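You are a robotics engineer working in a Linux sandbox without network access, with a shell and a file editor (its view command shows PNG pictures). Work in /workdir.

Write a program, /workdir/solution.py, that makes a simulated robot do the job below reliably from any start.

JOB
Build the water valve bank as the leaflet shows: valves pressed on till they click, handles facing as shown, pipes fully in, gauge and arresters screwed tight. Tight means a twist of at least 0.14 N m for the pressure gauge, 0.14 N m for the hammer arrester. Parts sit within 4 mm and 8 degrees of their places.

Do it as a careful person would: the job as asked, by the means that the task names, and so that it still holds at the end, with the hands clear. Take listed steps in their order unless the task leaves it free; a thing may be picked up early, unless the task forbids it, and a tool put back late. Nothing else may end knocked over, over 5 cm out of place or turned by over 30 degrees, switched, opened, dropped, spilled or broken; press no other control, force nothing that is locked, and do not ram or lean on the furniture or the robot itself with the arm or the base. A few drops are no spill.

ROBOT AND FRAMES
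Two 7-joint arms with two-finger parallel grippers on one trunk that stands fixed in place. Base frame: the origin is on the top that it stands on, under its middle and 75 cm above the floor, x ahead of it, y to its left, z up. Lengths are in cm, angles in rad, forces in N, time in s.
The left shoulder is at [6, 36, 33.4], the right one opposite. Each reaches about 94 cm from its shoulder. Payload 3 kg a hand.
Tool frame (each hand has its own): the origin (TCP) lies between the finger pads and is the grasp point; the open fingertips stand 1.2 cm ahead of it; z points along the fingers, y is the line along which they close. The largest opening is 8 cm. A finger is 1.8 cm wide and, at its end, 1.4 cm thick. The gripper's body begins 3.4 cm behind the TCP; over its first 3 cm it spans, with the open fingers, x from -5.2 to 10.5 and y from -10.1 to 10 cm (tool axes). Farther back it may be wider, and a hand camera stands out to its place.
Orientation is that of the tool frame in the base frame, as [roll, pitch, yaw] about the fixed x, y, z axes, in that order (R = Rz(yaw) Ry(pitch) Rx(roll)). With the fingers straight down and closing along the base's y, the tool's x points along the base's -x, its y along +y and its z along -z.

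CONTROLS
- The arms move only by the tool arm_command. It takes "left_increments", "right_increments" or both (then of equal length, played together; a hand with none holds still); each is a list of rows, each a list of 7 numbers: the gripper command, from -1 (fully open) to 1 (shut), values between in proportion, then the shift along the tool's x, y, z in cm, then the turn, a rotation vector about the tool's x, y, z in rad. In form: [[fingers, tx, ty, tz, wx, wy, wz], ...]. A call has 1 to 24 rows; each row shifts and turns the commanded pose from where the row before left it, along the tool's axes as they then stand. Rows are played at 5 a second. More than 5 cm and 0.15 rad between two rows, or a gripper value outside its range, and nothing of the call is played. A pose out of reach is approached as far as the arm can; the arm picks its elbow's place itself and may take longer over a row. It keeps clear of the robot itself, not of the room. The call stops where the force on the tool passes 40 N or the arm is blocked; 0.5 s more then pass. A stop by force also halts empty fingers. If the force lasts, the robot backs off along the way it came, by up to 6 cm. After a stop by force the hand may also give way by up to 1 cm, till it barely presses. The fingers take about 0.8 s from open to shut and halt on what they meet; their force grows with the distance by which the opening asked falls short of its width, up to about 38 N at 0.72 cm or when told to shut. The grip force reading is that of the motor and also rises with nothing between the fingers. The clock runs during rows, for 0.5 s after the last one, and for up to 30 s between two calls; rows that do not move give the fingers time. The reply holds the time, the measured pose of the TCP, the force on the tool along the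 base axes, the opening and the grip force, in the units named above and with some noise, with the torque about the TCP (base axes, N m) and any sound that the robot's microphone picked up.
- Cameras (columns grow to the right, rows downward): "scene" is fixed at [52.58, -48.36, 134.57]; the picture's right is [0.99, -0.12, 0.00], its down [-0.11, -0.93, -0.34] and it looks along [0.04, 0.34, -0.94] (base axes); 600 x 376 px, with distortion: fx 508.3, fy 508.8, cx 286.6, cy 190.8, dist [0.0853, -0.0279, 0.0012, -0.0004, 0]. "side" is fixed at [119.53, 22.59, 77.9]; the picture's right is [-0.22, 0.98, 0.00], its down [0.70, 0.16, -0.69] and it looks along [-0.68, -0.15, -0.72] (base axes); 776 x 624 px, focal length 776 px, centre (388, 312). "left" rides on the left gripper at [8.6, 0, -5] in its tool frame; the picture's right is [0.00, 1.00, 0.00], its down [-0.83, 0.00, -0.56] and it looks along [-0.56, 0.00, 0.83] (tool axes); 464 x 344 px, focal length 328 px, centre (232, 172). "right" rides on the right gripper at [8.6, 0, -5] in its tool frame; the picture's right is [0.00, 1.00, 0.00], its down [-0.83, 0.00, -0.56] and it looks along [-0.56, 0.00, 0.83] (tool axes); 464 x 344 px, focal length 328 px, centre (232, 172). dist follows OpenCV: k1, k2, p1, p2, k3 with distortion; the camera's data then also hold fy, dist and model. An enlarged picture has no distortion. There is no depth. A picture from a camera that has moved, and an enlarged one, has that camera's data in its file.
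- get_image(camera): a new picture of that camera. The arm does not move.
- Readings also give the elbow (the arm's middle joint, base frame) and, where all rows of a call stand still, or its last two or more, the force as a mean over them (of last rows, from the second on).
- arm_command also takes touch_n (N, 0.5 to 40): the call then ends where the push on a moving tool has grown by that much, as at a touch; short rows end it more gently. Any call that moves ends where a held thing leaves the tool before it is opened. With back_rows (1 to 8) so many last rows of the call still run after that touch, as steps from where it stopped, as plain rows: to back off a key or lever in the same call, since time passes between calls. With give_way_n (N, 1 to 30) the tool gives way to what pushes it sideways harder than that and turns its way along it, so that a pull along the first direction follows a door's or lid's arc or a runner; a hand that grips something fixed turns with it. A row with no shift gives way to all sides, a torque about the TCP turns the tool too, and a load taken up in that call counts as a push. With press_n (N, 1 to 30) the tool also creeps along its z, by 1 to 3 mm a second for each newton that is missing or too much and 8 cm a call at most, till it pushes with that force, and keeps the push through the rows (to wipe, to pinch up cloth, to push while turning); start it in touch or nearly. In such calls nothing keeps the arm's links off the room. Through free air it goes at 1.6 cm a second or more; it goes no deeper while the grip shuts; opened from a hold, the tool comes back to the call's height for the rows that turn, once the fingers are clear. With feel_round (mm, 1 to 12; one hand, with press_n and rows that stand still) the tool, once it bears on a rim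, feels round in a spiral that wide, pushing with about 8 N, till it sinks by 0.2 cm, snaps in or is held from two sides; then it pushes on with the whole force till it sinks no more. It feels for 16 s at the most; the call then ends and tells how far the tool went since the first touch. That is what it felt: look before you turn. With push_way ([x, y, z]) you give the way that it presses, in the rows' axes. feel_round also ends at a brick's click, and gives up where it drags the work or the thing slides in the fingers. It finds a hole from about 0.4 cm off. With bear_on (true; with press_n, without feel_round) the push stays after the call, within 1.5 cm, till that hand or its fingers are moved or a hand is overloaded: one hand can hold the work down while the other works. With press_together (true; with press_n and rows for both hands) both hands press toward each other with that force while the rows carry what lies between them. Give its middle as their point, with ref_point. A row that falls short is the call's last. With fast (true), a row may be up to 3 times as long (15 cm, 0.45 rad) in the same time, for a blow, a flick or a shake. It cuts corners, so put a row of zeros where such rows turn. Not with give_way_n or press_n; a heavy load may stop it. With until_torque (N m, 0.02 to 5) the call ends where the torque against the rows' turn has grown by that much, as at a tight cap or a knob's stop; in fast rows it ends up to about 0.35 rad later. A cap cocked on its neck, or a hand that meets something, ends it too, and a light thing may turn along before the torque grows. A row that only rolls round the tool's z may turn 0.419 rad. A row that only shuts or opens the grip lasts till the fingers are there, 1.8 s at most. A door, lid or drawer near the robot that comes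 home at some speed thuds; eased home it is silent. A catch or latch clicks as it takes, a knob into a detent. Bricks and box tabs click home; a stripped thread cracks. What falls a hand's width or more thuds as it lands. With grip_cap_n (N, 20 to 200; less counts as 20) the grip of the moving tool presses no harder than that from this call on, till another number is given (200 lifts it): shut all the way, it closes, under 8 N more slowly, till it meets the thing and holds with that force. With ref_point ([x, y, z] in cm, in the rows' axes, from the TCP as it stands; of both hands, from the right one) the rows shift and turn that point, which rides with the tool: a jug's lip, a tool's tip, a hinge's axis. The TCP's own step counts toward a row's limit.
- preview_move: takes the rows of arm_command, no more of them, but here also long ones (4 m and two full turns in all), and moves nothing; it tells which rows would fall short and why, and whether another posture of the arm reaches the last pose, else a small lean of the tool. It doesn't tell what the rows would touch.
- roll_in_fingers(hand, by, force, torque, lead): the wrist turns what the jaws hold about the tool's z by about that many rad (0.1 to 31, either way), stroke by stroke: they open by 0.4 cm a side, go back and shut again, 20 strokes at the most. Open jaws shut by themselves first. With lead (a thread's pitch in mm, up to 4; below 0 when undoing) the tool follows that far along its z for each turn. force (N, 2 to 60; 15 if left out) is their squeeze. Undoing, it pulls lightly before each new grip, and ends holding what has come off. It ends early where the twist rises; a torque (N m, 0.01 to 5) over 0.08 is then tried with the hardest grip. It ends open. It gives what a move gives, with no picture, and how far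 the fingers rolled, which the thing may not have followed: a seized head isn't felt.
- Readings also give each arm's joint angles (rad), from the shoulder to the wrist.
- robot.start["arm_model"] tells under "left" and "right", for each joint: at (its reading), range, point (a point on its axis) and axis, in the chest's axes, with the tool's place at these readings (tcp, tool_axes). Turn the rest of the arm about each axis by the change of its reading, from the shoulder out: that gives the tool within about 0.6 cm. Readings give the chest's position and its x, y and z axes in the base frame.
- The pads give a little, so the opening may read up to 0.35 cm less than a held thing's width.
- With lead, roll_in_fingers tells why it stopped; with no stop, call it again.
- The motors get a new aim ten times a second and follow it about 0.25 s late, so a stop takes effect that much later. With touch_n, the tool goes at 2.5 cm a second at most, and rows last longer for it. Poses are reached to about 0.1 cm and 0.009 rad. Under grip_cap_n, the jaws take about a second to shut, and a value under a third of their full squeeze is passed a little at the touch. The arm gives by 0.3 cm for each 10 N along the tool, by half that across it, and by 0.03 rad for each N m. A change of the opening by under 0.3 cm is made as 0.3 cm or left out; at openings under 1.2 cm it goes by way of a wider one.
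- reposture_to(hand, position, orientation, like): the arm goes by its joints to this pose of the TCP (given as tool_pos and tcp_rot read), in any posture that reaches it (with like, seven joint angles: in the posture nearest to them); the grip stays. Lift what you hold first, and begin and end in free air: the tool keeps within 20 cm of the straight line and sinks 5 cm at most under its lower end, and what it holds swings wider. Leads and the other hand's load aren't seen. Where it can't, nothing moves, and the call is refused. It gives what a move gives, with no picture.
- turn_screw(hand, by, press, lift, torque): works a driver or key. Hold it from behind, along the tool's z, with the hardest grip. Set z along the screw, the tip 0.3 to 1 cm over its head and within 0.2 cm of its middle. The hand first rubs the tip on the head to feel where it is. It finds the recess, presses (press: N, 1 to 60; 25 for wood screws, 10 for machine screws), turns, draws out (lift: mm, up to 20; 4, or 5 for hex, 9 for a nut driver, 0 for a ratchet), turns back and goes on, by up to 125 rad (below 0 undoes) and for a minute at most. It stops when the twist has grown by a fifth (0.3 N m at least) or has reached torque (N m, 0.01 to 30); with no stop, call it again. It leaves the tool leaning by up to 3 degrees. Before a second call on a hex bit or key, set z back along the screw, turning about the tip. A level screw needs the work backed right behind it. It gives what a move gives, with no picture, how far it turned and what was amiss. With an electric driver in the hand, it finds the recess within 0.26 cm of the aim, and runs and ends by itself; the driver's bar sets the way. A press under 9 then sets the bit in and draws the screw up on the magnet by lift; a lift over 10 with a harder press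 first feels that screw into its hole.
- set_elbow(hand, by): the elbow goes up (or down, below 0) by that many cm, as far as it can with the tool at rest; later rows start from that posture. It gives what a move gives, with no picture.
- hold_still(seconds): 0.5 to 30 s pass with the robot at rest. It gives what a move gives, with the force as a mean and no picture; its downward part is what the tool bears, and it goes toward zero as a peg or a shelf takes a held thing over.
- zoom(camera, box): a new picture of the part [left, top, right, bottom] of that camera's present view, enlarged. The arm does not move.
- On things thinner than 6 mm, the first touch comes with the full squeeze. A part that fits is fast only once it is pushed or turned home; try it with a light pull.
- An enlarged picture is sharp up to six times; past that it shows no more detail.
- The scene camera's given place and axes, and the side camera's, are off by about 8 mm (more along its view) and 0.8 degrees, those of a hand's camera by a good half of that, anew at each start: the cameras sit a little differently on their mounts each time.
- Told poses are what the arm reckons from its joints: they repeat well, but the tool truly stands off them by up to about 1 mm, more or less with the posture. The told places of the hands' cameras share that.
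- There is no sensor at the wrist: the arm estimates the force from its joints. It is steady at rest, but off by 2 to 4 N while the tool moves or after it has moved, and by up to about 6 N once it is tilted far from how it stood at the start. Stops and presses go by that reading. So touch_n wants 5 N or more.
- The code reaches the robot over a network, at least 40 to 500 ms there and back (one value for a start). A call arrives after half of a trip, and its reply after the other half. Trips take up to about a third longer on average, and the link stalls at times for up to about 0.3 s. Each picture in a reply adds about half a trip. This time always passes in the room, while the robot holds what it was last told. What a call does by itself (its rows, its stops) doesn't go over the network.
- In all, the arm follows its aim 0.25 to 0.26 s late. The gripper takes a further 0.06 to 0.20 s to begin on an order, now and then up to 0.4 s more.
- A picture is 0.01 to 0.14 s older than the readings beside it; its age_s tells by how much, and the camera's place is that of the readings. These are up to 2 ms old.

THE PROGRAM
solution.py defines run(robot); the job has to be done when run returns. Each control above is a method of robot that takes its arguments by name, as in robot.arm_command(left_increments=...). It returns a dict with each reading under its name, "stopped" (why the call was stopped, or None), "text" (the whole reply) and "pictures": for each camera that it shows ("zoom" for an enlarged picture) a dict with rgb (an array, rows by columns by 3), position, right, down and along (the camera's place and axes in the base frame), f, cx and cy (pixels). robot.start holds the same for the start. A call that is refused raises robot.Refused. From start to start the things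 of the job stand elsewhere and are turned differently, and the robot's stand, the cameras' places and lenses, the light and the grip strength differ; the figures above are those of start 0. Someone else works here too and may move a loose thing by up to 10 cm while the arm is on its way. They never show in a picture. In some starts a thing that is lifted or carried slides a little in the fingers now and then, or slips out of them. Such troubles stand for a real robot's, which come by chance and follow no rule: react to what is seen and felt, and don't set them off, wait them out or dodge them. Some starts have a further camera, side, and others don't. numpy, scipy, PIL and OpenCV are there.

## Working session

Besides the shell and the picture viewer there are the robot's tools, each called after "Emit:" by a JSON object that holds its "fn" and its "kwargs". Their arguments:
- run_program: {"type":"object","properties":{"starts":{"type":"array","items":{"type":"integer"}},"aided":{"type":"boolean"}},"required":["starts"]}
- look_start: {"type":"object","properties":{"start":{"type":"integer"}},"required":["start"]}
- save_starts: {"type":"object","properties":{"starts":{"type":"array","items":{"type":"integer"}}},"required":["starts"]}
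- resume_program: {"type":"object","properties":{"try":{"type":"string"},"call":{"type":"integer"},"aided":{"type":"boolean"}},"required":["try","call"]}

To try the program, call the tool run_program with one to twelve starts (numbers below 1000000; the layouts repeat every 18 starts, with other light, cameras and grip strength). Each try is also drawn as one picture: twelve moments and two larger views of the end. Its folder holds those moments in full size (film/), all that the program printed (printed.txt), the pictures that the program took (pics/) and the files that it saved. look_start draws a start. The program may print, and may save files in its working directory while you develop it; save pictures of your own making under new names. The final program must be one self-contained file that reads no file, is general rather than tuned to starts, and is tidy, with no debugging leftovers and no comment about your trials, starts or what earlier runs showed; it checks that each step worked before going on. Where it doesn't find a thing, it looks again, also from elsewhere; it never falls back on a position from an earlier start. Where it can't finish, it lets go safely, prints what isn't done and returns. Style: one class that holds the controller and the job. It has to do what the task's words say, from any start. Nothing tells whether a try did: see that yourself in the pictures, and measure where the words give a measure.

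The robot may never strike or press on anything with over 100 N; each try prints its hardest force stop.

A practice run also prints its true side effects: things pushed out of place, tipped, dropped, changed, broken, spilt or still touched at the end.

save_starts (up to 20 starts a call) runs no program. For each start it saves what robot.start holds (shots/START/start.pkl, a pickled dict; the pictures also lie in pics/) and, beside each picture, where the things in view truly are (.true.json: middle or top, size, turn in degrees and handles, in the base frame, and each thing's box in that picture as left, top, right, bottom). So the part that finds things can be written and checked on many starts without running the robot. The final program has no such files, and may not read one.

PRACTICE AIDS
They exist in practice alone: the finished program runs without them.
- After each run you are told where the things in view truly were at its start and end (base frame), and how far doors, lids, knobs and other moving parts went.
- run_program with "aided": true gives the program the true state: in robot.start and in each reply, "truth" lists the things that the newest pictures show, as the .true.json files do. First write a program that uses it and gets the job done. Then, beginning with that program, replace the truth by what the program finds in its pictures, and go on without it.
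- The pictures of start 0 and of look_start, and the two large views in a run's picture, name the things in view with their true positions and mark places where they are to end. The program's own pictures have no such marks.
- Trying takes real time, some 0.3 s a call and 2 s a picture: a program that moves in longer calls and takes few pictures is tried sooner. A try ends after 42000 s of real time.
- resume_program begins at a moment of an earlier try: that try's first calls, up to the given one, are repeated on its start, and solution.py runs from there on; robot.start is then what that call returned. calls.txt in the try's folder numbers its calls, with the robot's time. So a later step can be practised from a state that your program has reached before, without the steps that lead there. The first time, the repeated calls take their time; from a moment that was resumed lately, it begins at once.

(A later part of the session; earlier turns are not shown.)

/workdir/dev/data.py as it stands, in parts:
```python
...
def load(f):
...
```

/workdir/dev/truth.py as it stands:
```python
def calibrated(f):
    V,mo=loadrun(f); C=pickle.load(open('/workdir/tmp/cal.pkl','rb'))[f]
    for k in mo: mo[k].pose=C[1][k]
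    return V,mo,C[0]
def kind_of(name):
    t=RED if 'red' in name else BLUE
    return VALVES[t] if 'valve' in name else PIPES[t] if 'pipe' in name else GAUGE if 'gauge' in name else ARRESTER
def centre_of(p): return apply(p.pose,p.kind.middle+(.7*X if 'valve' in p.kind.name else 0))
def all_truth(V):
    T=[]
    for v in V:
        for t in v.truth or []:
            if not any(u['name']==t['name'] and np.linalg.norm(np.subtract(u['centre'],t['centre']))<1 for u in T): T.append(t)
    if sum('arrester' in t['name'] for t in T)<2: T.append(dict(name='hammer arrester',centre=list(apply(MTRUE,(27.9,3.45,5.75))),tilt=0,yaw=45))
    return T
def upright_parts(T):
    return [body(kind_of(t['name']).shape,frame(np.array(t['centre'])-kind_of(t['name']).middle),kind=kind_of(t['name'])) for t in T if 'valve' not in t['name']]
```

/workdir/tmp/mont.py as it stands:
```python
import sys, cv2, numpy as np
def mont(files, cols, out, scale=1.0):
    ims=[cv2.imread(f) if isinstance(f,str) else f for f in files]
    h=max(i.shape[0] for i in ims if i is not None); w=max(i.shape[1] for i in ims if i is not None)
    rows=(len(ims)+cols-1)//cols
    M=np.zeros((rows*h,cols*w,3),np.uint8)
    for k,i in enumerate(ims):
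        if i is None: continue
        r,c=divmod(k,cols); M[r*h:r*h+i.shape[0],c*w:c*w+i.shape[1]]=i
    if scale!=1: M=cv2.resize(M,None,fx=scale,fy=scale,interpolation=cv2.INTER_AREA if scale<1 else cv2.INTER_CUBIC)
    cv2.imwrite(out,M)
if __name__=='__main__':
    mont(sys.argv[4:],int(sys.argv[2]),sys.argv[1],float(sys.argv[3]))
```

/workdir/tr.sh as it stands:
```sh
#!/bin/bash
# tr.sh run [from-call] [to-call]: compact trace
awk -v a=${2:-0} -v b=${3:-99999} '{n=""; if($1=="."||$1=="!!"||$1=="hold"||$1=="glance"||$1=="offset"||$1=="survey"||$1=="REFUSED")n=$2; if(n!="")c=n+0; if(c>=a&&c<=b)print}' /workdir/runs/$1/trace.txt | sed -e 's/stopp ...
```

View /workdir/start0/pics/000_side.png

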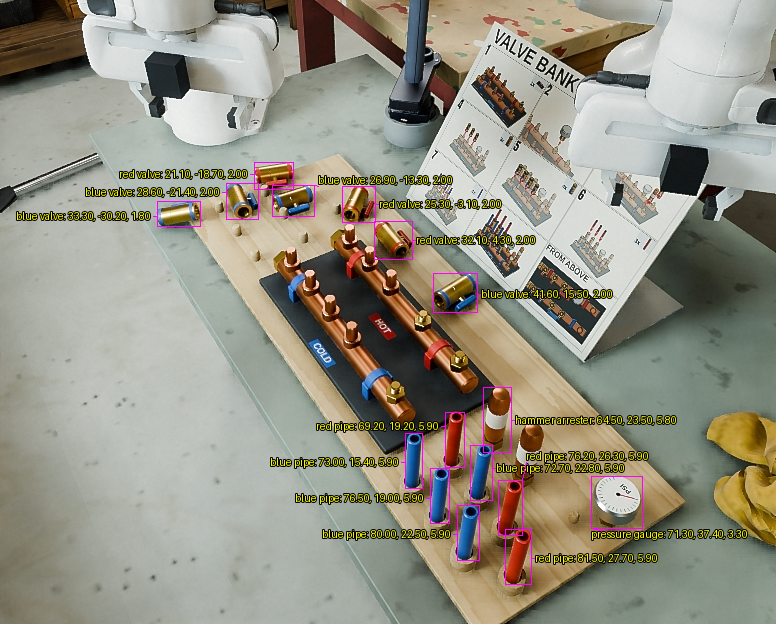

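```bash
cd /workdir && W=260 ./tr.sh 015_start0 | head -120; ls runs/015_start0
```

```text
  bank [-0.1,0.13,-0.0] 0.0012 {scene: np.True_,right: [0.59,-0.56,-0.44],left: [0.17,-0.64,-0.54],side: np.True_} leaflet [-3.3,21.7] True
  survey 60 missing [] []
== gauge on the HOT bar call 60 t95.7 cpu 39
  plan (left,gauge,[37.0,8.7,3.3],use,0,w,5.0,6.6,lean,0.0,cost,0.01) 0.4s
  glance 63 True err[-0.15,0.19,0.04] y-130.0 t0/0 loose 17 of 17
  glance 65 True err[-0.17,0.1,0.04] y-130.0 t0/0 loose 17 of 17
  hold 71 pick m[0.91] w4.99 tcp[0.15,0.13,3.71] ax[-0.01,-0.003,-1.0] err[-0.17,0.06,0.11] y-130.0 t1/1
  hold 73 aim m[0.94] w4.99 tcp[0.1,0.16,3.68] ax[-0.003,-0.004,-1.0] err[-0.15,0.08,0.1] y-174.0 t1/1
   aim m0.83 part-seat [0.0,-0.13,7.57] local [0.02,0.07,-0.01] spin [0.009,-0.003,0.0]
  hold 75 aim m[0.59,0.89] SLID w4.99 tcp[0.14,0.03,3.44] ax[0.026,-0.01,-1.0] err[-0.02,0.22,0.42] y-174.0 t1/2
   aim m0.94 part-seat [0.02,0.07,4.37] local [-0.0,0.07,0.01] spin [0.025,-0.019,0.0]
  hold 77 aim m[0.83,0.89,0.61,0.2,0.22] w4.99 tcp[0.12,0.05,3.42] ax[0.019,-0.012,-1.0] err[-0.03,0.17,0.31] y-175.0 t2/1
   aim m0.93 part-seat [-0.01,0.01,2.37] local [-0.01,0.05,0.01] spin [-0.006,0.011,-0.0]
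    . 79 t151.8 set_on arm_ l {touch_n: 6} p[51.63,12.37,10.85] F[0.4,-1.2,-0.8] T[-0.05,0.06,0.07] w4.99 dq0.0 ["TOUCH row 5
    . 80 t169.1 set_on arm_ l {press_n: 8,feel_round: 2} p[51.4,12.57,10.84] F[4.2,-2.7,-3.0] T[-0.2,0.03,-0.07] w4.99 dq0.0 [went: [-0.23,0.2,-0.01]]
  hold 81 aim m[0.8,0.89,0.87,0.22,0.19] w4.99 tcp[0.09,-0.04,3.48] ax[0.03,-0.015,-0.999] err[0.06,0.16,0.4] y-175.0 t0/1
   aim m0.81 part-seat [0.14,-0.03,0.74] local [-0.33,0.34,0.12] spin [0.009,-0.007,0.0]
    . 83 t171.9 screw_tight arm_ l {} p[51.4,12.57,10.83] F[-1.0,1.2,-1.7] T[-0.24,0.01,-0.07] w6.17 dq0.0 []
    . 84 t172.8 screw_tight arm_ l {} p[51.02,12.84,10.85] F[-0.8,0.1,-2.1] T[-0.17,0.02,-0.1] w6.17 dq0.0 []
    . 85 t203.9 screw_tight roll l {by: 6.28} p[51.18,12.7,10.67] F[0.4,0.1,0.4] T[-0.19,-0.15,-0.1] w7.44 dq0.0 [fingers rolled: 6.283,strokes: 4]
    . 86 t235.3 screw_tight roll l {by: 6.28} p[51.17,12.7,10.53] F[-0.6,0.3,-1.3] T[-0.12,-0.1,0.0] w7.44 dq0.0 [fingers rolled: 6.283,strokes: 4]
    . 87 t274.9 screw_tight roll l {by: 6.28} p[51.14,12.65,10.36] F[-0.1,0.7,-1.0] T[-0.09,0.09,0.13] w7.41 dq0.0 [fingers rolled: 5.637,strokes: 5,stopped: the twist at the wrist rose to the torque asked for]
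    . 88 t277.0 screw_tight arm_ l {grip_cap_n: 20} p[51.14,12.65,10.35] F[0.2,0.5,-1.0] T[-0.08,0.09,0.11] w4.93 dq0.0 []
    . 89 t278.3 screw_tight arm_ l {} p[51.14,12.65,10.35] F[0.3,0.6,-0.9] T[-0.09,0.1,0.1] w4.93 dq0.0 []
    . 90 t281.4 screw_tight arm_ l {} p[51.19,12.71,10.43] F[1.4,1.7,-0.4] T[0.11,0.04,0.32] w4.96 dq0.0 []
    . 91 t282.5 screw_tight arm_ l {} p[51.14,12.68,10.39] F[0.9,-1.4,-1.0] T[0.05,-0.07,0.03] w6.17 dq0.0 []
  offset 93 m0.82 ([-0.22,0.03,0.31],-0.0) err[0.42,-0.37,0.04] y-173.0 t0/0
    . 98 t291.1 screw_tight arm_ l {} p[51.3,12.76,10.63] F[-1.8,0.2,-1.4] T[-0.03,-0.14,0.06] w6.17 dq0.0 []
    . 99 t292.1 screw_tight arm_ l {} p[51.31,12.66,10.62] F[-1.5,0.5,-1.3] T[-0.09,-0.13,0.03] w6.17 dq0.0 []
    . 100 t305.1 screw_tight roll l {by: 6.28} p[51.26,12.75,10.64] F[0.7,0.1,-1.3] T[-0.09,0.18,0.12] w7.5 dq0.0 [fingers rolled: 0.017,strokes: 2,stopped: the twist at the wrist rose to the torque asked for]
    . 101 t307.5 screw_tight arm_ l {grip_cap_n: 20} p[51.25,12.75,10.63] F[1.0,0.3,-0.9] T[-0.1,0.21,0.09] w4.9 dq0.0 []
    . 102 t308.8 screw_tight arm_ l {} p[51.25,12.75,10.63] F[0.8,0.3,-0.8] T[-0.11,0.2,0.07] w4.9 dq0.0 []
    . 103 t311.9 screw_tight arm_ l {} p[51.23,12.76,10.7] F[-1.7,0.9,2.4] T[-0.13,-0.04,0.24] w4.9 dq0.0 []
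    . 104 t313.2 screw_tight arm_ l {} p[51.23,12.75,10.61] F[1.2,0.6,0.2] T[-0.15,0.05,-0.01] w6.2 dq0.0 []
  offset 106 m0.92 ([-0.08,-0.01,0.02],0.0) err[0.32,-0.37,0.04] y-173.0 t0/0
    . 111 t322.5 screw_tight arm_ l {} p[51.59,12.72,10.33] F[-1.2,-0.1,0.4] T[-0.06,-0.17,-0.05] w6.11 dq0.0 []
    . 112 t323.5 screw_tight arm_ l {} p[51.09,12.55,10.41] F[-1.1,1.0,-1.4] T[-0.15,-0.07,0.03] w6.11 dq0.0 []
    . 113 t336.9 screw_tight roll l {by: 6.28} p[51.14,12.75,10.4] F[1.2,0.0,0.1] T[-0.06,-0.01,0.0] w7.38 dq0.0 [fingers rolled: 0.017,strokes: 2,stopped: the twist at the wrist rose to the torque asked for]
    . 114 t339.0 screw_tight arm_ l {grip_cap_n: 20} p[51.14,12.75,10.39] F[1.1,-0.2,0.1] T[-0.05,-0.02,0.01] w4.96 dq0.0 []
    . 115 t340.3 screw_tight arm_ l {} p[51.14,12.75,10.39] F[1.1,-0.2,0.3] T[-0.04,-0.02,0.02] w4.96 dq0.0 []
    . 116 t343.5 screw_tight arm_ l {} p[51.11,12.86,10.45] F[0.7,3.8,3.1] T[-0.36,0.09,0.55] w4.96 dq0.0 []
    . 117 t345.0 screw_tight arm_ l {} p[51.1,12.86,10.44] F[1.1,0.7,-0.2] T[-0.3,0.1,-0.02] w6.14 dq0.0 []
  offset 119 m0.95 ([-0.08,0.03,-0.01],0.0) err[0.32,-0.47,0.04] y-173.0 t0/0
== arrester on the HOT bar call 120 t348.3 cpu 46
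  plan (left,arrester,[27.9,3.7,5.7],use,0,w,2.4,4.0,lean,0.0,cost,0.0) 0.5s
  glance 123 True err[3.84,4.2,-0.05] y45.0 t0/0 loose 16 of 16
  glance 125 True err[3.81,4.19,-0.05] y45.0 t0/0 loose 16 of 16
  hold 131 pick m[0.78,0.78,0.75,0.16,0.14] w2.36 tcp[0.16,0.0,8.0] ax[0.003,-0.0,-1.0] err[3.66,4.29,12.99] y45.0 t0/0
  hold 133 aim m[0.76,0.77,0.76,0.4,0.18] w2.36 tcp[0.14,0.0,8.02] ax[0.009,-0.002,-1.0] err[-7.28,-5.49,13.44] y45.0 t0/0
   aim m0.45 part-seat [0.35,-0.41,7.95] local [-0.32,0.38,-0.05] spin [0.003,0.003,0.0]
  hold 135 aim m[0.85,0.85,0.86,0.41,0.41] w2.36 tcp[0.16,-0.06,8.02] ax[0.005,-0.003,-1.0] err[-7.57,-5.03,9.67] y45.0 t0/0
   aim m0.42 part-seat [0.12,0.02,4.13] local [-0.38,0.43,-0.02] spin [-0.001,0.003,-0.0]
  hold 137 aim m[0.85,0.87,0.87,0.23,0.48] w2.36 tcp[0.16,-0.02,8.0] ax[-0.001,-0.002,-1.0] err[-7.81,-5.07,7.88] y45.0 t0/0
   aim m0.51 part-seat [-0.05,-0.03,2.3] local [-0.47,0.47,0.03] spin [-0.007,0.001,-0.0]
    . 139 t380.9 set_on arm_ l {touch_n: 6} p[56.97,18.56,15.74] F[-1.4,1.4,-0.6] T[-0.3,-0.07,-0.02] w2.36 dq0.0 ["TOUCH row 5
    . 140 t386.9 set_on arm_ l {press_n: 8,feel_round: 2} p[56.65,18.77,15.08] F[-1.1,2.1,-2.7] T[-0.34,-0.03,-0.03] w2.36 dq0.0 [went: [-0.34,0.25,-0.65],stopped in row 8 (left hand): SANK
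  hold 141 aim m[0.88,0.91,0.89,0.55,0.42] w2.36 tcp[0.16,-0.02,8.02] ax[0.004,0.0,-1.0] err[-8.02,-4.75,6.11] y45.0 t0/0
   aim m0.54 part-seat [-0.2,0.2,0.5] local [-0.53,0.52,0.06] spin [0.001,-0.002,-0.0]
    . 143 t389.6 screw_tight arm_ l {} p[56.66,18.77,15.08] F[-0.5,2.0,-2.9] T[-0.34,0.0,-0.03] w3.56 dq0.0 []
    . 144 t390.5 screw_tight arm_ l {} p[56.64,18.56,15.06] F[-0.5,2.4,-2.6] T[-0.37,-0.04,-0.06] w3.56 dq0.0 []
    . 145 t419.4 screw_tight roll l {by: 6.28} p[56.67,18.62,14.95] F[2.0,-2.4,-1.5] T[0.06,0.27,0.0] w3.78 dq0.0 [fingers rolled: 6.283,strokes: 4]
    . 146 t448.2 screw_tight roll l {by: 6.28} p[56.62,18.69,14.83] F[1.4,-0.5,-0.6] T[-0.08,0.11,-0.06] w3.78 dq0.0 [fingers rolled: 6.283,strokes: 4]
    . 147 t475.8 screw_tight roll l {by: 6.28} p[56.71,18.64,14.65] F[0.5,1.6,-2.3] T[-0.39,-0.09,-0.06] w3.78 dq0.0 [fingers rolled: 5.288,strokes: 4,stopped: the twist at the wrist rose to the torque asked for]
    . 148 t477.0 screw_tight arm_ l {grip_cap_n: 200} p[56.71,18.63,14.65] F[0.3,1.2,-2.2] T[-0.36,-0.11,-0.07] w2.36 dq0.0 []
    . 149 t478.3 screw_tight arm_ l {} p[56.71,18.63,14.65] F[0.6,1.1,-2.1] T[-0.37,-0.1,-0.1] w2.36 dq0.0 []
    . 150 t481.4 screw_tight arm_ l {} p[56.75,18.58,14.65] F[2.3,0.2,-0.2] T[-0.32,0.11,0.32] w2.39 dq0.0 []
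    . 151 t482.6 screw_tight arm_ l {} p[56.75,18.68,14.63] F[1.0,1.9,0.0] T[-0.32,0.12,-0.03] w3.56 dq0.0 []
  offset 153 m0.86 ([-0.06,-0.06,0.21],0.0) err[-7.29,-5.47,5.55] y45.0 t0/0
== arrester on the COLD bar call 154 t485.8 cpu 56
  plan (left,arrester,[22.2,3.7,5.7],use,0,w,2.4,4.0,lean,0.0,cost,0.01) 0.4s
  glance 157 True err[-0.21,0.19,-0.05] y45.0 t0/0 loose 15 of 15
  glance 159 True err[-0.24,0.15,-0.05] y45.0 t0/0 loose 15 of 15
  hold 165 pick m[0.79,0.77,0.78,0.41,0.18] w2.36 tcp[0.15,-0.03,7.97] ax[-0.003,-0.001,-1.0] err[-0.16,0.21,0.01] y45.0 t0/0
  hold 167 aim m[0.88,0.89,0.91,0.45,0.41] w2.36 tcp[0.1,-0.11,8.03] ax[-0.005,-0.004,-1.0] err[-0.2,0.05,0.01] y90.0 t0/0
   aim m0.28 part-seat [-0.19,0.01,12.63] local [0.2,0.11,0.03] spin [-0.004,0.001,-0.0]
  hold 169 aim m[0.82,0.82,0.84,0.43,0.21] w2.36 tcp[0.17,-0.1,8.02] ax[-0.007,-0.001,-1.0] err[-0.26,0.11,-0.02] y90.0 t0/0
   aim m0.23 part-seat [0.13,-0.1,4.12] local [0.02,0.17,0.11] spin [-0.004,-0.002,-0.0]
  hold 171 aim m[0.82,0.83,0.83,0.4,0.19] w2.36 tcp[0.1,-0.09,8.02] ax[-0.011,-0.002,-1.0] err[-0.26,0.06,-0.0] y90.0 t0/0
   aim m0.20 part-seat [0.08,-0.07,2.43] local [-0.04,0.26,0.01] spin [0.004,-0.003,-0.0]
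    . 173 t517.7 set_on arm_ l {touch_n: 6} p[63.91,11.71,15.7] F[1.0,-0.1,0.3] T[-0.22,0.14,-0.06] w2.36 dq0.0 ["TOUCH row 5
    . 174 t535.1 set_on arm_ l {press_n: 8,feel_round: 2} p[63.95,11.78,15.63] F[-0.5,-3.2,9.2] T[0.01,0.12,-0.06] w2.36 dq0.0 [went: [0.01,0.07,-0.03]]
  hold 175 aim m[0.79,0.8,0.82,0.23,0.17] w2.36 tcp[0.13,-0.07,7.98] ax[-0.03,0.0,-1.0] err[-0.25,0.1,0.01] y89.0 t1/2
   aim m0.50 part-seat [0.31,-0.18,1.15] local [-0.44,0.61,0.01] spin [-0.019,-0.018,-0.0]
  hold 177 aim m[0.78,0.8,0.8,0.23,0.17] w2.36 tcp[0.15,-0.08,7.98] ax[-0.03,-0.0,-1.0] err[-0.26,0.1,-0.05] y90.0 t1/1
   aim m0.23 part-seat [0.03,0.3,2.69] local [-0.12,0.32,0.01] spin [-0.016,-0.008,-0.0]
  hold 179 aim m[0.83,0.82,0.84,0.39,0.18] w2.36 tcp[0.13,-0.1,7.99] ax[-0.029,-0.001,-1.0] err[-0.26,0.11,-0.0] y90.0 t0/0
   aim m0.22 part-seat [0.03,-0.09,2.42] local [-0.19,0.43,-0.08] spin [0.003,-0.001,-0.0]
    . 181 t542.2 set_on arm_ l {touch_n: 6} p[63.82,11.91,15.65] F[-0.2,-1.0,-0.9] T[0.11,-0.03,0.17] w2.36 dq0.0 ["TOUCH row 3
    . 182 t559.5 set_on arm_ l {press_n: 8,feel_round: 3} p[63.65,11.6,15.64] F[4.0,-0.3,7.0] T[-0.16,-0.11,-0.17] w2.36 dq0.0 [went: [-0.18,-0.27,-0.01]]
  hold 183 aim m[0.87,0.85,0.81,0.31,0.21] w2.36 tcp[0.11,-0.1,7.97] ax[-0.044,-0.001,-0.999] err[-0.2,0.13,0.02] y89.0 t0/1
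   aim m0.22 part-seat [-0.15,-0.16,1.21] local [-0.15,0.39,-0.04] spin [-0.012,-0.001,-0.0]
  hold 185 aim m[0.82,0.82,0.83,0.25,0.18] w2.36 tcp[0.13,-0.1,7.97] ax[-0.043,-0.001,-0.999] err[-0.18,0.11,0.01] y90.0 t1/1
   aim m0.21 part-seat [-0.4,-0.02,2.64] local [-0.13,0.33,0.02] spin [-0.012,-0.012,-0.0]
  hold 187 aim m[0.86,0.83,0.81,0.41,0.21] w2.36 tcp[0.13,-0.1,7.98] ax[-0.038,0.0,-0.999] err[-0.2,0.12,-0.01] y90.0 t0/0
   aim m0.17 part-seat [-0.21,0.18,2.39] local [0.02,0.18,0.05] spin [0.0,0.001,0.0]
    . 189 t566.9 set_on arm_ l {touch_n: 6} p[64.0,11.61,15.64] F[-0.7,2.0,0.7] T[-0.36,-0.22,-0.01] w2.36 dq0.0 ["TOUCH row 5
    . 190 t584.3 set_on arm_ l {press_n: 8,feel_round: 4} p[64.06,11.6,15.6] F[-1.5,1.4,7.0] T[-0.09,0.37,-0.02] w2.36 dq0.0 [went: [0.04,-0.03,-0.03]]
  hold 191 aim m[0.86,0.85,0.85,0.41,0.23] w2.36 tcp[0.17,-0.1,7.94] ax[-0.061,0.0,-0.998] err[-0.18,0.1,0.02] y90.0 t1/1
   aim m0.24 part-seat [0.16,-0.19,1.18] local [-0.2,0.4,-0.02] spin [-0.015,-0.015,-0.0]
  hold 193 aim m[0.87,0.83,0.79,0.41,0.23] w2.36 tcp[0.16,-0.14,7.96] ax[-0.063,-0.0,-0.998] err[-0.27,0.14,-0.01] y90.0 t1/1
   aim m0.20 part-seat [-0.09,-0.03,2.73] local [-0.04,0.27,0.01] spin [-0.012,-0.014,0.0]
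  hold 195 aim m[0.85,0.84,0.81,0.4,0.25] w2.36 tcp[0.11,-0.14,7.96] ax[-0.062,-0.001,-0.998] err[-0.18,0.13,0.01] y90.0 t1/0
   aim m0.21 part-seat [0.23,-0.15,2.5] local [-0.19,0.45,-0.04] spin [-0.005,0.002,-0.0]
    . 197 t591.9 set_on arm_ l {touch_n: 6} p[63.77,11.92,15.63] F[-0.7,-1.3,0.8] T[0.05,-0.14,-0.09] w2.36 dq0.0 ["TOUCH row 5
    . 198 t598.9 set_on arm_ l {press_n: 8,feel_round: 5} p[63.38,12.4,14.96] F[-0.3,0.1,-0.6] T[-0.02,-0.15,0.0] w2.36 dq0.0 [went: [-0.4,0.49,-0.66],stopped in row 8 (left hand): SANK
  hold 199 aim m[0.84,0.84,0.86,0.18,0.22] w2.36 tcp[0.13,-0.11,7.94] ax[-0.058,-0.001,-0.998] err[-0.19,0.08,-0.03] y90.0 t0/0
   aim m0.17 part-seat [-0.49,0.65,0.53] local [-0.08,0.26,-0.02] spin [0.001,0.0,-0.0]
    . 201 t601.2 screw_tight arm_ l {} p[63.38,12.39,14.96] F[-0.1,0.0,-1.0] T[-0.01,-0.14,-0.01] w3.56 dq0.0 []
    . 202 t602.1 screw_tight arm_ l {} p[63.73,11.72,14.95] F[-0.3,0.3,-2.6] T[-0.08,0.04,-0.04] w3.56 dq0.0 []
    . 203 t622.2 screw_tight roll l {by: 6.28} p[63.33,12.34,14.79] F[-1.1,-1.0,-2.3] T[-0.08,-0.12,-0.02] w3.78 dq0.0 [fingers rolled: 6.283,strokes: 3]
    . 204 t651.5 screw_tight roll l {by: 6.28} p[63.42,12.25,14.62] F[0.2,-0.4,-1.6] T[-0.05,0.08,-0.01] w3.78 dq0.0 [fingers rolled: 6.283,strokes: 3]
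    . 205 t687.6 screw_tight roll l {by: 6.28} p[63.44,12.29,14.47] F[-0.8,1.1,-1.0] T[-0.26,0.02,-0.06] w3.78 dq0.0 [fingers rolled: 5.533,strokes: 4,stopped: the twist at the wrist rose to the torque asked for]
    . 206 t689.0 screw_tight arm_ l {grip_cap_n: 200} p[63.44,12.29,14.47] F[-0.7,0.9,-1.1] T[-0.24,0.01,-0.07] w2.36 dq0.0 []
    . 207 t690.3 screw_tight arm_ l {} p[63.44,12.29,14.47] F[-0.7,1.1,-1.1] T[-0.25,0.02,-0.12] w2.36 dq0.0 []
    . 208 t693.4 screw_tight arm_ l {} p[63.43,12.28,14.48] F[-0.5,1.4,-0.4] T[-0.37,-0.04,0.52] w2.36 dq0.0 []
    . 209 t694.5 screw_tight arm_ l {} p[63.43,12.28,14.48] F[-0.5,1.1,-0.5] T[-0.33,-0.03,0.11] w3.56 dq0.0 []
  offset 211 m0.86 ([-0.18,0.14,0.19],-0.0) err[0.39,-0.74,-0.05] y90.0 t0/0
== red valve at port 1 call 212 t697.9 cpu 68
  plan (left,red valve,[-39.1,4.6,2.3],use,1,w,4.15,5.75,lean,0.08,cost,2.34) 0.2s
  glance 215 True err[-0.2,0.15,0.12] y29.0 t90/90 loose 14 of 14
calls.txt
film
film.png
log.pkl
pics
printed.txt
solution.py
trace.txt
```

```bash
cd /workdir && W=260 ./tr.sh 015_start0 212 | head -80; echo; W=260 ./tr.sh 015_start100 150 | grep -v screw_tight | head -90
```

```text
  glance 215 True err[-0.2,0.15,0.12] y29.0 t90/90 loose 14 of 14
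  glance 217 True err[-0.23,0.17,0.26] y29.0 t90/90 loose 14 of 14
    . 222 t717.3 pick arm_ l {} p[20.35,-17.7,15.56] F[-1.1,0.8,-1.7] T[-0.08,-0.17,0.03] w0.56 dq0.0 [stopped in row 4 (left hand): the held thing left the tool; the commanded pose is now the measured one]
   !! 223 work/mount/fetch/pick/check_hold the red valve is not in the left hand as it should be fit 0.03
red valve at port 1: the red valve is not in the left hand as it should be
    . 226 t721.5 withdraw arm_ l {} p[20.15,-17.83,20.74] F[0.3,1.1,-1.8] T[-0.2,0.07,-0.06] w5.27 dq0.0 [left hand out of reach,approached as far as the arm can: row 1 (row 1: the arm would meet the other arm; short by 1.8 cm and 0.0 ]
  survey 244 missing [] []
  plan (left,red valve,[-25.0,12.1,2.3],use,1,w,4.15,5.75,lean,0.0,cost,2.45) 0.3s
  glance 248 True err[-0.26,0.04,0.13] y88.0 t90/90 loose 14 of 14
  glance 250 True err[-0.3,-0.0,0.2] y88.0 t90/90 loose 14 of 14
  hold 256 pick m[0.91] w4.09 tcp[0.65,0.52,2.03] ax[-1.0,0.001,0.001] err[-0.27,-0.08,0.2] y89.0 t90/90
  meeting ([-24.0,3.0,15.0],-0.02,np.float64(0.0)) 0.9s
   REFUSED 257 reposture_to left [32.0,-9.0,15.0] it found no way there; nothing moved
  hold 259 hand_over m[0.85,0.81,0.1,0.08,0.06] w4.09 tcp[0.72,0.48,2.02] ax[-1.0,0.002,0.009] err[-0.23,0.32,-0.06] y75.0 t51/51
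  hold 263 hand_over m[0.8,0.78,0.07,0.11,0.09] w4.09 tcp[0.72,0.48,2.02] ax[-1.0,0.002,0.008] err[-0.24,0.32,-0.05] y75.0 t51/51
  hold 270 hand_over m[0.96] w2.67 tcp[0.01,0.04,5.41] ax[-0.02,-0.001,-1.0] err[-0.16,0.07,0.15] y75.0 t51/50
  hold 274 aim m[0.96] w2.67 tcp[0.0,0.05,5.4] ax[-0.033,-0.001,-0.999] err[-0.07,0.07,-0.08] y45.0 t1/1
   aim m0.65 part-seat [0.17,-0.39,12.69] local [-0.18,0.3,0.02] spin [0.01,-0.0,-0.002]
  hold 276 aim m[0.93] w2.67 tcp[0.01,0.04,5.38] ax[-0.031,0.0,-1.0] err[-0.1,0.15,-0.01] y45.0 t1/0
   aim m0.68 part-seat [-0.0,0.02,5.08] local [-0.12,0.3,0.09] spin [0.003,0.008,-0.008]
  hold 278 aim m[0.9] w2.67 tcp[0.01,0.07,5.42] ax[-0.025,-0.001,-1.0] err[-0.05,0.15,-0.02] y45.0 t2/0
   aim m0.70 part-seat [-0.1,0.06,3.35] local [-0.1,0.28,0.13] spin [-0.007,-0.002,-0.009]
    . 280 t825.5 set_on arm_ r {touch_n: 6} p[38.26,-0.67,13.01] F[3.3,-0.6,-2.4] T[0.3,-0.15,0.11] w2.67 dq0.0 ["TOUCH row 9
    . 281 t827.8 set_on arm_ r {press_n: 26} p[38.28,-0.57,11.86] F[-2.5,-4.7,24.3] T[-0.03,0.2,0.04] w2.67 dq0.0 [heard: snap]
  hold 282 aim m[0.96] w2.67 tcp[-0.03,0.08,5.4] ax[-0.041,-0.004,-0.999] err[-0.06,0.1,-0.02] y44.0 t0/1
   aim m0.74 part-seat [0.11,-0.03,-0.2] local [-0.08,0.26,0.16] spin [0.02,0.005,0.022]
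    . 283 t830.7 press_home arm_ r {press_n: 30} p[38.27,-0.53,11.84] F[-4.4,-6.3,29.4] T[0.15,0.24,0.11] w2.67 dq0.0 []
  hold 284 aim m[0.96] w2.67 tcp[-0.03,0.09,5.39] ax[-0.05,-0.005,-0.999] err[-0.07,0.12,-0.02] y44.0 t0/1
   aim m0.74 part-seat [0.11,-0.02,-0.2] local [-0.09,0.25,0.16] spin [0.024,0.009,0.021]
   !! 286 work/mount/secure the right hand did not arrive (out of reach) fit 0.74
red valve at port 1: the right hand did not arrive (out of reach)
  survey 351 missing [red valve] []
  plan (left,red valve,[-37.4,8.6,2.3],use,1,w,4.15,5.75,lean,0.09,cost,3.32) 1.5s
  glance 355 True err[-0.17,-0.02,0.17] y12.0 t90/90 loose 13 of 14
  glance 357 True err[-0.1,-0.08,0.25] y12.0 t90/90 loose 13 of 14
  hold 363 pick m[0.87,0.87,0.88,0.09,0.12] w4.12 tcp[0.66,-0.53,2.0] ax[-1.0,-0.001,-0.004] err[-0.12,-0.1,0.18] y11.0 t90/90
  meeting ([-30.0,2.0,11.0],-0.01,np.float64(0.0)) 0.5s
  hold 365 hand_over m[0.85,0.84,0.87,0.07,0.06] w4.12 tcp[0.52,-0.55,2.17] ax[-1.0,0.001,0.005] err[-0.17,0.24,-0.03] y112.0 t130/51
  hold 369 hand_over m[0.78,0.8,0.81,0.06,0.05] w4.12 tcp[0.54,-0.54,2.15] ax[-1.0,0.0,0.008] err[-0.16,0.25,-0.05] y112.0 t130/51
  hold 376 hand_over m[0.93] w2.67 tcp[-0.11,0.1,5.4] ax[-0.023,0.0,-1.0] err[-0.04,0.1,0.06] y113.0 t130/50
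  hold 380 aim m[0.93] w2.67 tcp[0.02,0.04,5.34] ax[-0.023,0.0,-1.0] err[-0.11,-0.02,0.09] y-134.0 t179/0
   aim m0.80 part-seat [0.0,-0.16,12.72] local [-0.06,0.32,0.07] spin [-0.004,0.0,-0.017]
   !! 381 work/mount/set_on the right hand did not arrive (out of reach) fit 0.8
red valve at port 1: the right hand did not arrive (out of reach)
    . 385 t1091.1 travel repo r {} p[31.03,-9.83,13.68] F[-0.4,0.0,0.4] T[0.45,-0.16,0.05] w2.67 dq0.1 [stops so far: 1,the hardest at 95 N,stopped (right hand): the force on the tool passed its limit at 95 N (the readings are from after the stop); the command
   !! 385 work/mount/recover/put_down/travel the right arm did not get through (stopped (right hand): the force on the tool passed its limit at 95 N (the readings are from after the stop); the commanded pose is now the measured one) fit 0.8
Stopped: the right arm did not get through (stopped (right hand): the force on the tool passed its limit at 95 N (the readings are from after the stop); the commanded pose is now the measured one)
Not done: red valve at port 1,red valve at port 2,red valve at port 3,blue valve at port 1,blue valve at port 2,blue valve at port 3,blue valve at port 4,red pipe at port 1,red pipe at port 2,red pipe at port 3,blue pipe at port 1,blue pipe at port 2,blue pipe

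  hold 152 pick m[0.74,0.86,0.76,0.52,0.5] SLID w2.36 tcp[0.05,-0.05,8.0] ax[0.013,0.002,-1.0] err[11.47,9.27,7.41] y91.0 t0/1
  hold 154 aim m[0.91] w2.36 tcp[0.14,-0.11,8.04] ax[0.014,0.001,-1.0] err[7.03,-6.97,12.64] y91.0 t0/0
   aim m0.67 part-seat [0.28,-0.34,12.79] local [-0.36,0.29,-0.1] spin [0.002,0.003,0.0]
  hold 156 aim m[0.8,0.78,0.78,0.41,0.21] w2.36 tcp[0.16,-0.07,8.01] ax[0.008,-0.0,-1.0] err[6.69,-6.67,3.98] y91.0 t0/0
   aim m0.58 part-seat [-0.12,0.05,4.08] local [-0.32,0.23,-0.05] spin [-0.003,-0.003,0.0]
  hold 158 aim m[0.76,0.76,0.75,0.19,0.18] w2.36 tcp[0.14,-0.06,8.01] ax[0.005,0.001,-1.0] err[6.79,-6.68,2.29] y91.0 t0/1
   aim m0.58 part-seat [0.02,-0.0,2.33] local [-0.38,0.29,0.02] spin [-0.006,-0.006,0.0]
    . 160 t476.4 set_on arm_ l {touch_n: 6} p[63.58,11.72,15.13] F[-5.2,3.6,0.7] T[0.21,-0.4,0.03] w2.36 dq0.0 ["TOUCH row 6
    . 161 t491.1 set_on arm_ l {press_n: 8,feel_round: 2} p[63.5,11.83,15.08] F[-1.8,-0.5,-0.1] T[0.25,-0.38,-0.18] w2.36 dq0.0 [went: [-0.07,0.1,-0.01],stopped in row 8 (left hand): SANK
  hold 162 aim m[0.62,0.65,0.64,0.25,0.22] w2.36 tcp[0.12,-0.07,8.04] ax[0.001,0.001,-1.0] err[6.52,-6.49,0.49] y91.0 t0/1
   aim m0.63 part-seat [-0.27,0.24,0.47] local [-0.38,0.34,0.07] spin [-0.006,-0.012,0.0]
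  offset 174 m0.94 ([-0.11,0.07,0.05],0.0) err[7.12,-6.93,-0.05] y91.0 t0/0
== red valve at port 1 call 175 t588.0 cpu 78
  plan (left,red valve,[-34.5,15.1,2.3],use,1,w,4.15,5.75,lean,0.01,cost,2.59) 0.5s
  glance 178 True err[0.08,-0.13,0.21] y141.0 t90/90 loose 14 of 14
  glance 180 True err[0.11,-0.11,0.26] y141.0 t90/90 loose 14 of 14
  hold 186 pick m[0.89] w4.1 tcp[0.66,-0.52,2.11] ax[-1.0,-0.002,0.004] err[0.08,-0.05,0.22] y142.0 t90/90
  meeting ([-30.0,1.0,11.0],-0.02,np.float64(0.0)) 0.6s
  hold 188 hand_over m[0.89] w4.1 tcp[0.54,-0.58,2.29] ax[-1.0,0.0,0.008] err[-0.12,0.1,-0.04] y114.0 t129/51
  hold 192 hand_over m[0.83,0.84,0.81,0.09,0.11] w4.1 tcp[0.55,-0.57,2.29] ax[-1.0,-0.0,0.009] err[-0.13,0.11,-0.04] y114.0 t129/51
  hold 199 hand_over m[0.93] w2.67 tcp[-0.03,0.03,5.33] ax[-0.009,0.0,-1.0] err[-0.0,-0.06,-0.01] y115.0 t129/50
  hold 203 aim m[0.95] w2.67 tcp[-0.07,0.05,5.35] ax[-0.012,-0.0,-1.0] err[0.06,-0.11,-0.01] y-135.0 t179/0
   aim m0.83 part-seat [0.07,-0.1,12.68] local [-0.07,0.12,0.01] spin [-0.0,-0.0,-0.003]
  hold 205 aim m[0.91] w2.67 tcp[-0.05,0.05,5.33] ax[-0.01,0.0,-1.0] err[0.0,-0.1,-0.0] y-135.0 t179/0
   aim m0.89 part-seat [0.02,-0.09,5.21] local [-0.06,0.11,-0.02] spin [0.003,0.004,-0.002]
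  hold 207 aim m[0.91] w2.67 tcp[-0.03,0.07,5.31] ax[-0.007,0.0,-1.0] err[0.01,-0.09,0.04] y-135.0 t179/1
   aim m0.91 part-seat [-0.02,0.03,3.35] local [-0.05,0.11,-0.01] spin [-0.001,-0.009,0.0]
    . 210 t639.5 set_on arm_ r {press_n: 26} p[38.32,-0.96,11.82] F[-7.3,-8.5,25.1] T[-0.01,-0.01,0.02] w2.67 dq0.0 []
  hold 211 aim m[0.84,0.85,0.85,0.36,0.17] w2.67 tcp[-0.05,0.03,5.34] ax[-0.008,0.0,-1.0] err[0.03,-0.03,-0.01] y-134.0 t179/0
   aim m0.92 part-seat [-0.02,-0.02,-0.05] local [0.01,0.11,0.03] spin [0.006,0.002,0.003]
    . 212 t642.5 press_home arm_ r {press_n: 30} p[38.34,-0.94,11.79] F[-6.5,-8.3,29.0] T[-0.06,-0.06,0.04] w2.67 dq0.0 []
    . 213 t644.7 press_home arm_ r {press_n: 30} p[38.35,-0.93,11.79] F[-6.3,-8.3,28.4] T[0.04,-0.06,0.01] w2.67 dq0.0 []
  hold 214 aim m[0.87,0.87,0.87,0.25,0.17] w2.67 tcp[-0.03,0.07,5.3] ax[-0.008,-0.0,-1.0] err[0.03,-0.1,-0.0] y-134.0 t180/0
   aim m0.90 part-seat [0.0,0.01,-0.06] local [-0.0,0.11,0.05] spin [0.004,0.007,0.0]
   !! 216 work/mount/secure the right hand did not arrive (out of reach) fit 0.9
red valve at port 1: the right hand did not arrive (out of reach)
  survey 272 missing [red valve] [(bv,[-29.0,-12.0],0.57),(bv,[-39.0,-13.0],0.68)]
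  plan (left,red valve,[-26.7,15.2,2.3],use,1,w,4.15,5.75,lean,0.03,cost,2.76) 0.3s
  glance 276 True err[-0.09,-0.13,0.19] y83.0 t90/90 loose 13 of 14
  glance 278 True err[-0.15,-0.12,0.24] y83.0 t90/90 loose 13 of 14
  hold 284 pick m[0.82,0.84,0.83,0.06,0.13] w4.11 tcp[0.74,0.6,1.95] ax[-1.0,0.003,-0.01] err[-0.17,-0.17,0.15] y83.0 t90/90
  meeting ([-24.0,3.0,15.0],-0.06,np.float64(0.0)) 0.8s
   REFUSED 285 reposture_to left [32.0,-9.0,15.0] it found no way there; nothing moved
  hold 287 hand_over m[0.88,0.88,0.2,0.05,0.05] w4.11 tcp[0.66,0.58,1.97] ax[-1.0,0.001,-0.008] err[-0.16,0.14,-0.03] y75.0 t51/50
  hold 291 hand_over m[0.9] w4.11 tcp[0.65,0.58,1.97] ax[-1.0,0.002,-0.007] err[-0.13,0.13,0.04] y75.0 t51/50
  hold 298 hand_over m[0.88] w2.69 tcp[0.02,-0.01,5.34] ax[-0.011,0.001,-1.0] err[-0.0,-0.06,0.04] y75.0 t51/50
  hold 302 aim m[0.92] w2.69 tcp[-0.04,-0.0,5.38] ax[-0.019,0.001,-1.0] err[0.08,-0.0,-0.05] y45.0 t1/0
   aim m0.77 part-seat [0.2,-0.25,12.65] local [-0.18,0.17,0.0] spin [0.002,-0.0,-0.005]
   !! 303 work/mount/set_on the right hand did not arrive (out of reach) fit 0.77
red valve at port 1: the right hand did not arrive (out of reach)
    . 308 t851.5 put_down arm_ r {touch_n: 6} p[30.04,-19.8,6.36] F[-0.8,-1.2,-0.3] T[0.19,0.0,-0.04] w2.69 dq0.0 [stops so far: 1,"stopped in row 13 (right hand): the arm was blocked (arm near the robots body); the commanded pose is now the measured one"]
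    . 309 t852.5 put_down arm_ r {} p[30.04,-19.8,6.36] F[-0.8,-1.1,0.7] T[0.18,0.01,-0.05] w3.88 dq0.0 [stops so far: 1]
    . 310 t853.3 withdraw arm_ r {} p[30.02,-19.8,6.71] F[-1.1,-0.9,0.6] T[0.05,-0.21,-0.01] w3.88 dq0.0 [right hand out of reach,approached as far as the arm can: row 1 (row 1: joint 4 at its end (1 is at the shoulder); short by 1.0 c,stops so far: 1]
    . 311 t855.5 withdraw arm_ r {} p[30.02,-19.82,15.65] F[-0.7,-1.2,0.5] T[0.22,-0.03,0.12] w3.88 dq0.0 [stops so far: 1]
   !! 311 work/mount/recover/travel no free way for the right arm fit 0.77
Stopped: no free way for the right arm
Not done: red valve at port 1,red valve at port 2,red valve at port 3,blue valve at port 1,blue valve at port 2,blue valve at port 3,blue valve at port 4,red pipe at port 1,red pipe at port 2,red pipe at port 3,blue pipe at port 1,blue pipe at port 2,blue pipe
```

```bash
cd /workdir && cat runs/015_start0/printed.txt | cut -c1-600 | head -30; cat dev/data.py; cat dev/vis.py
```

```text
troubles 4 ['   !! 223 work/mount/fetch/pick/check_hold the red valve is not in the left hand as it should be fit 0.03', '   !! 286 work/mount/secure the right hand did not arrive (out of reach) fit 0.74', '   !! 381 work/mount/set_on the right hand did not arrive (out of reach) fit 0.8', '   !! 385 work/mount/recover/put_down/travel the right arm did not get through (stopped (right hand): the forc']
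Not done: red valve at port 1, red valve at port 2, red valve at port 3, blue valve at port 1, blue valve at port 2, blue valve at port 3, blue valve at port 4, red pipe at port 1, red pipe at port 2,
cpu {'travel': 11, 'align_fixed_cameras': 7, 'peer': 5, 'calibrate': 12, 'survey': 130, 'plan_pick': 3, 'glance': 18, 'check_hold': 11, 'pick': 21, 'fetch': 28, 'aim': 11, 'set_on': 13, 'mount': 152, 'work': 190} calls 385 t 1091.1
exec(open('/workdir/dev/vis.py').read()); exec(open('/workdir/dev/truth.py').read())
PED=body([MAST]+[rod(PLAIN,0,38,9,at=(6,s*36,0)) for s in(1,-1)])
def balanced(V):
    for cam in('left','right','scene','side'):
        W=[v for v in V if v.cam==cam]
        if W:
            g=balance(W[:6],W[0].fix[1],W[0].fix[:1])
            for v in W: v.rgb=v.rgb*g
    return V
def load(f):
    if '/011_' in f or '/012_' in f:
        V,mo,M=calibrated(f if f.startswith('/') else '/workdir/'+f); bank=body(MANIFOLD.shape,M); fix=[bank,body(BOARD,M),body(LEAFLET,MTRUE@frame((-3,23.4,0)))]
        for n,v in enumerate(V): v.fix=fix; v.screens+=[PED,body(RACK,M)]; v.n=n; v.held={}; v.loose=[]
        return balanced(V)
    V=loadjob(f); last={v.cam:v for v in V}
    for v in V:
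        if 'calibrate' in v.tag or 'find_bank' in v.tag:
            v.mount=last[v.cam].mount; v.fix=last[v.cam].fix
    return balanced(V)
def crop_at(v,im,c,k=1,px=30,size=300):
    p=(project(v,c)+.5)*k-.5; s=scale_at(v,c)*k; A=np.array([[px/s,0,size/2-p[0]*px/s],[0,px/s,size/2-p[1]*px/s]])
    return cv2.warpAffine(im,A,(size,size),flags=cv2.INTER_CUBIC)
def label(im,t): im=im.copy(); cv2.putText(im,str(t),(4,16),0,.5,(0,0,0),3); cv2.putText(im,str(t),(4,16),0,.5,(0,255,0),1); return im
def tr(v,name): return [t for t in v.truth or [] if name in t['name']]
import sys,pickle,glob,time
sys.path.insert(0,'/workdir/tmp')
from mont import mont
open('/workdir/tmp/all_src.py','w').write(_src:=''.join(open(f).read() for f in sorted(glob.glob('/workdir/src/*.py')))); exec(compile(_src,'/workdir/tmp/all_src.py','exec'))
np.set_printoptions(precision=3,suppress=True,linewidth=170)
MTRUE=turned(math.pi/4*Z)@frame((40,-32.5,0))
def overlay(view,bodies,k=2,others=()):
    im=cv2.resize(np.clip(view.rgb,0,255).astype(np.uint8)[:,:,::-1].copy(),None,fx=k,fy=k,interpolation=cv2.INTER_CUBIC)
    for b in bodies:
        e=expected_edges(view,b,without(list(bodies)+list(others),b))
        if e is None: continue
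        for p in project(view,apply(b.pose,e.points)):
            cv2.circle(im,(int(((p[0]+.5)*k-.5)*16),int(((p[1]+.5)*k-.5)*16)),int(7*k),(0,255,0),-1,cv2.LINE_AA,4)
    return im
def toolof(st,h): return frame(st[h+'_tool_pos'],Rotation.from_euler('xyz',st[h+'_tcp_rot']).as_matrix())
def loadrun(f):
    L=pickle.load(open(f,'rb')); mounts={c:body([]) for c in('left','right','scene','side')}; V=[]
    for e in L:
        sc=[b for h in HANDS for b in hand_bodies(toolof(e['st'],h),e['st'][h+'_width'],h!=e['cam'])]
        v=view_of(e['pic'],mounts[e['cam']],sc); v.tag=e['tag']; v.cam=e['cam']; v.truth=e['truth']; v.st=e['st']; V.append(v)
    return V,mounts
RUNS=sorted(glob.glob('/workdir/runs/01[12]_*/log.pkl'))
def quality(view,bodies,others=(),k=2,span=.15,crop=None):
    im=cv2.resize(np.clip(view.rgb,0,255).astype(np.uint8)[:,:,::-1].copy(),None,fx=k,fy=k,interpolation=cv2.INTER_CUBIC); P=[]
    for b in bodies:
        e=expected_edges(view,b,without(list(bodies)+list(others),b))
        if e is None: continue
        sc=scale_at(view,apply(b.pose,e.points.mean(0))); f,tr,cl=measured_edges(view,b,e,int(np.clip(span*sc,2,40)))
        for p,a,t,c in zip(project(view,apply(b.pose,e.points)),f,tr,cl):
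            if t>0: P.append(p); cv2.circle(im,(int(((p[0]+.5)*k-.5)*16),int(((p[1]+.5)*k-.5)*16)),int(6*k),(255,0,255) if c<.3 else (0,255,0) if abs(a)<1+.05*sc else (0,255,255),-1,cv2.LINE_AA,4)
    if crop and P:
        c=(np.min(P,0)+np.max(P,0))/2*k; im=cv2.getRectSubPix(im,crop,(float(c[0]),float(c[1])))
    return im
def loadjob(f):
    """views of a job log, as the job had them"""
    L=pickle.load(open(f,'rb')); V=[]; st0=pickle.load(open('/workdir/shots/4/start.pkl','rb')); j=ValveBankJob(SimpleNamespace(start=st0))
    for e in L:
        sc=[j.stand,body(RACK,e['bank'])]
        for h in HANDS:
            sc+=hand_bodies(toolof(e['st'],h),e['st'][h+'_width'],h!=e['cam'])
            if h!=e['cam']: sc+=j.link_bodies(h,np.array(e['st'][h+'_joint angles']))
        v=view_of(e['pic'],body([],e['mounts'][e['cam']]),sc); v.__dict__.update({k:e[k] for k in e if k not in('pic','mounts')})
        v.fix=[body(MANIFOLD.shape,e['bank']),body(BOARD,e['bank']),body(LEAFLET,e['leaflet'])]; V.append(v)
    return V
def bgr(v): return np.clip(v.rgb,0,255).astype(np.uint8)[:,:,::-1].copy()
NAMED={k.name:k for k in KINDS}
```

```bash
cd /workdir && head -5 runs/015_start0/calls.txt; sed -n 255,262p runs/015_start0/calls.txt; sed -n 279,290p runs/015_start0/calls.txt; tail -2 runs/015_start0/calls.txt; python3 - <<'E'
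import pickle
L=pickle.load(open('runs/015_start0/log.pkl','rb'))
for e in L:
    if 280<e['n']<300: print(e['n'],e['cam'],e['tag'],e['st']['time'],e['st']['right_tool_pos'],e['st']['right_force'])
E
sed -n 208,218p runs/015_start100/calls.txt
```

```text
1 1.3 s arm_command
2 3.8 s reposture_to
3 5.2 s arm_command
4 8.1 s reposture_to
5 8.4 s zoom
255 785.7 s arm_command
256 785.9 s get_image
257 791.3 s arm_command
258 791.5 s get_image
259 793.1 s arm_command
260 798.2 s reposture_to
261 799.7 s arm_command
262 799.9 s get_image
279 825.5 s arm_command
280 827.8 s arm_command
281 828.0 s get_image
282 830.7 s arm_command
283 830.9 s get_image
284 833.2 s arm_command
285 834.5 s arm_command
286 835.9 s arm_command
287 837.2 s arm_command
288 839.7 s reposture_to
289 841.9 s reposture_to
290 842.1 s zoom
383 1088.5 s reposture_to
384 1091.1 s reposture_to
282 right mount/set_on/aim/check_hold 827.8 [38.28, -0.57, 11.86] [-2.5, -4.7, 24.3]
284 right mount/secure/press_home/aim/check_hold 830.7 [38.27, -0.53, 11.84] [-4.4, -6.3, 29.4]
291 scene mount/survey 841.9 [35.92, -66.07, 40.02] [0.2, 0.3, -0.3]
292 scene mount/survey 841.9 [35.92, -66.07, 40.02] [0.2, 0.3, -0.3]
293 scene mount/survey 841.9 [35.92, -66.07, 40.02] [0.2, 0.3, -0.3]
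294 side mount/survey 841.9 [35.92, -66.07, 40.02] [0.2, 0.3, -0.3]
295 side mount/survey 841.9 [35.92, -66.07, 40.02] [0.2, 0.3, -0.3]
296 side mount/survey 841.9 [35.92, -66.07, 40.02] [0.2, 0.3, -0.3]
298 right mount/survey/peer 847.8 [39.21, -16.64, 28.63] [1.2, -0.2, 0.2]
208 634.5 s arm_command
209 637.3 s arm_command
210 639.5 s arm_command
211 639.6 s get_image
212 642.5 s arm_command
213 644.7 s arm_command
214 644.8 s get_image
215 647.0 s arm_command
216 648.4 s arm_command
217 649.6 s arm_command
218 650.8 s arm_command
```

```bash
cd /workdir && cat > solution.py <<'E'
def show(t,r): print(t,r['time'],r['right_tool_pos'],r['right_tcp_rot'],r['right_force'],r['right_width'],r['stopped'],[l for l in r['text'].split('\n') if not l.startswith(('left_','right_','time','chest','truth'))])
def run(robot):
    print(list(robot.start))
    show('start',robot.start)
    show('still',robot.arm_command(right_increments=[[1,0,0,0,0,0,0]]*2))
    show('open',robot.arm_command(right_increments=[[0.03,0,0,0,0,0,0]]))
    show('still',robot.arm_command(right_increments=[[0.03,0,0,0,0,0,0]]*2))
    show('back',robot.arm_command(right_increments=[[0.03,0,0,-2,0,0,0]]*3))
    show('still',robot.arm_command(right_increments=[[0.03,0,0,0,0,0,0]]*2))
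E
```

```text
(no output)
```

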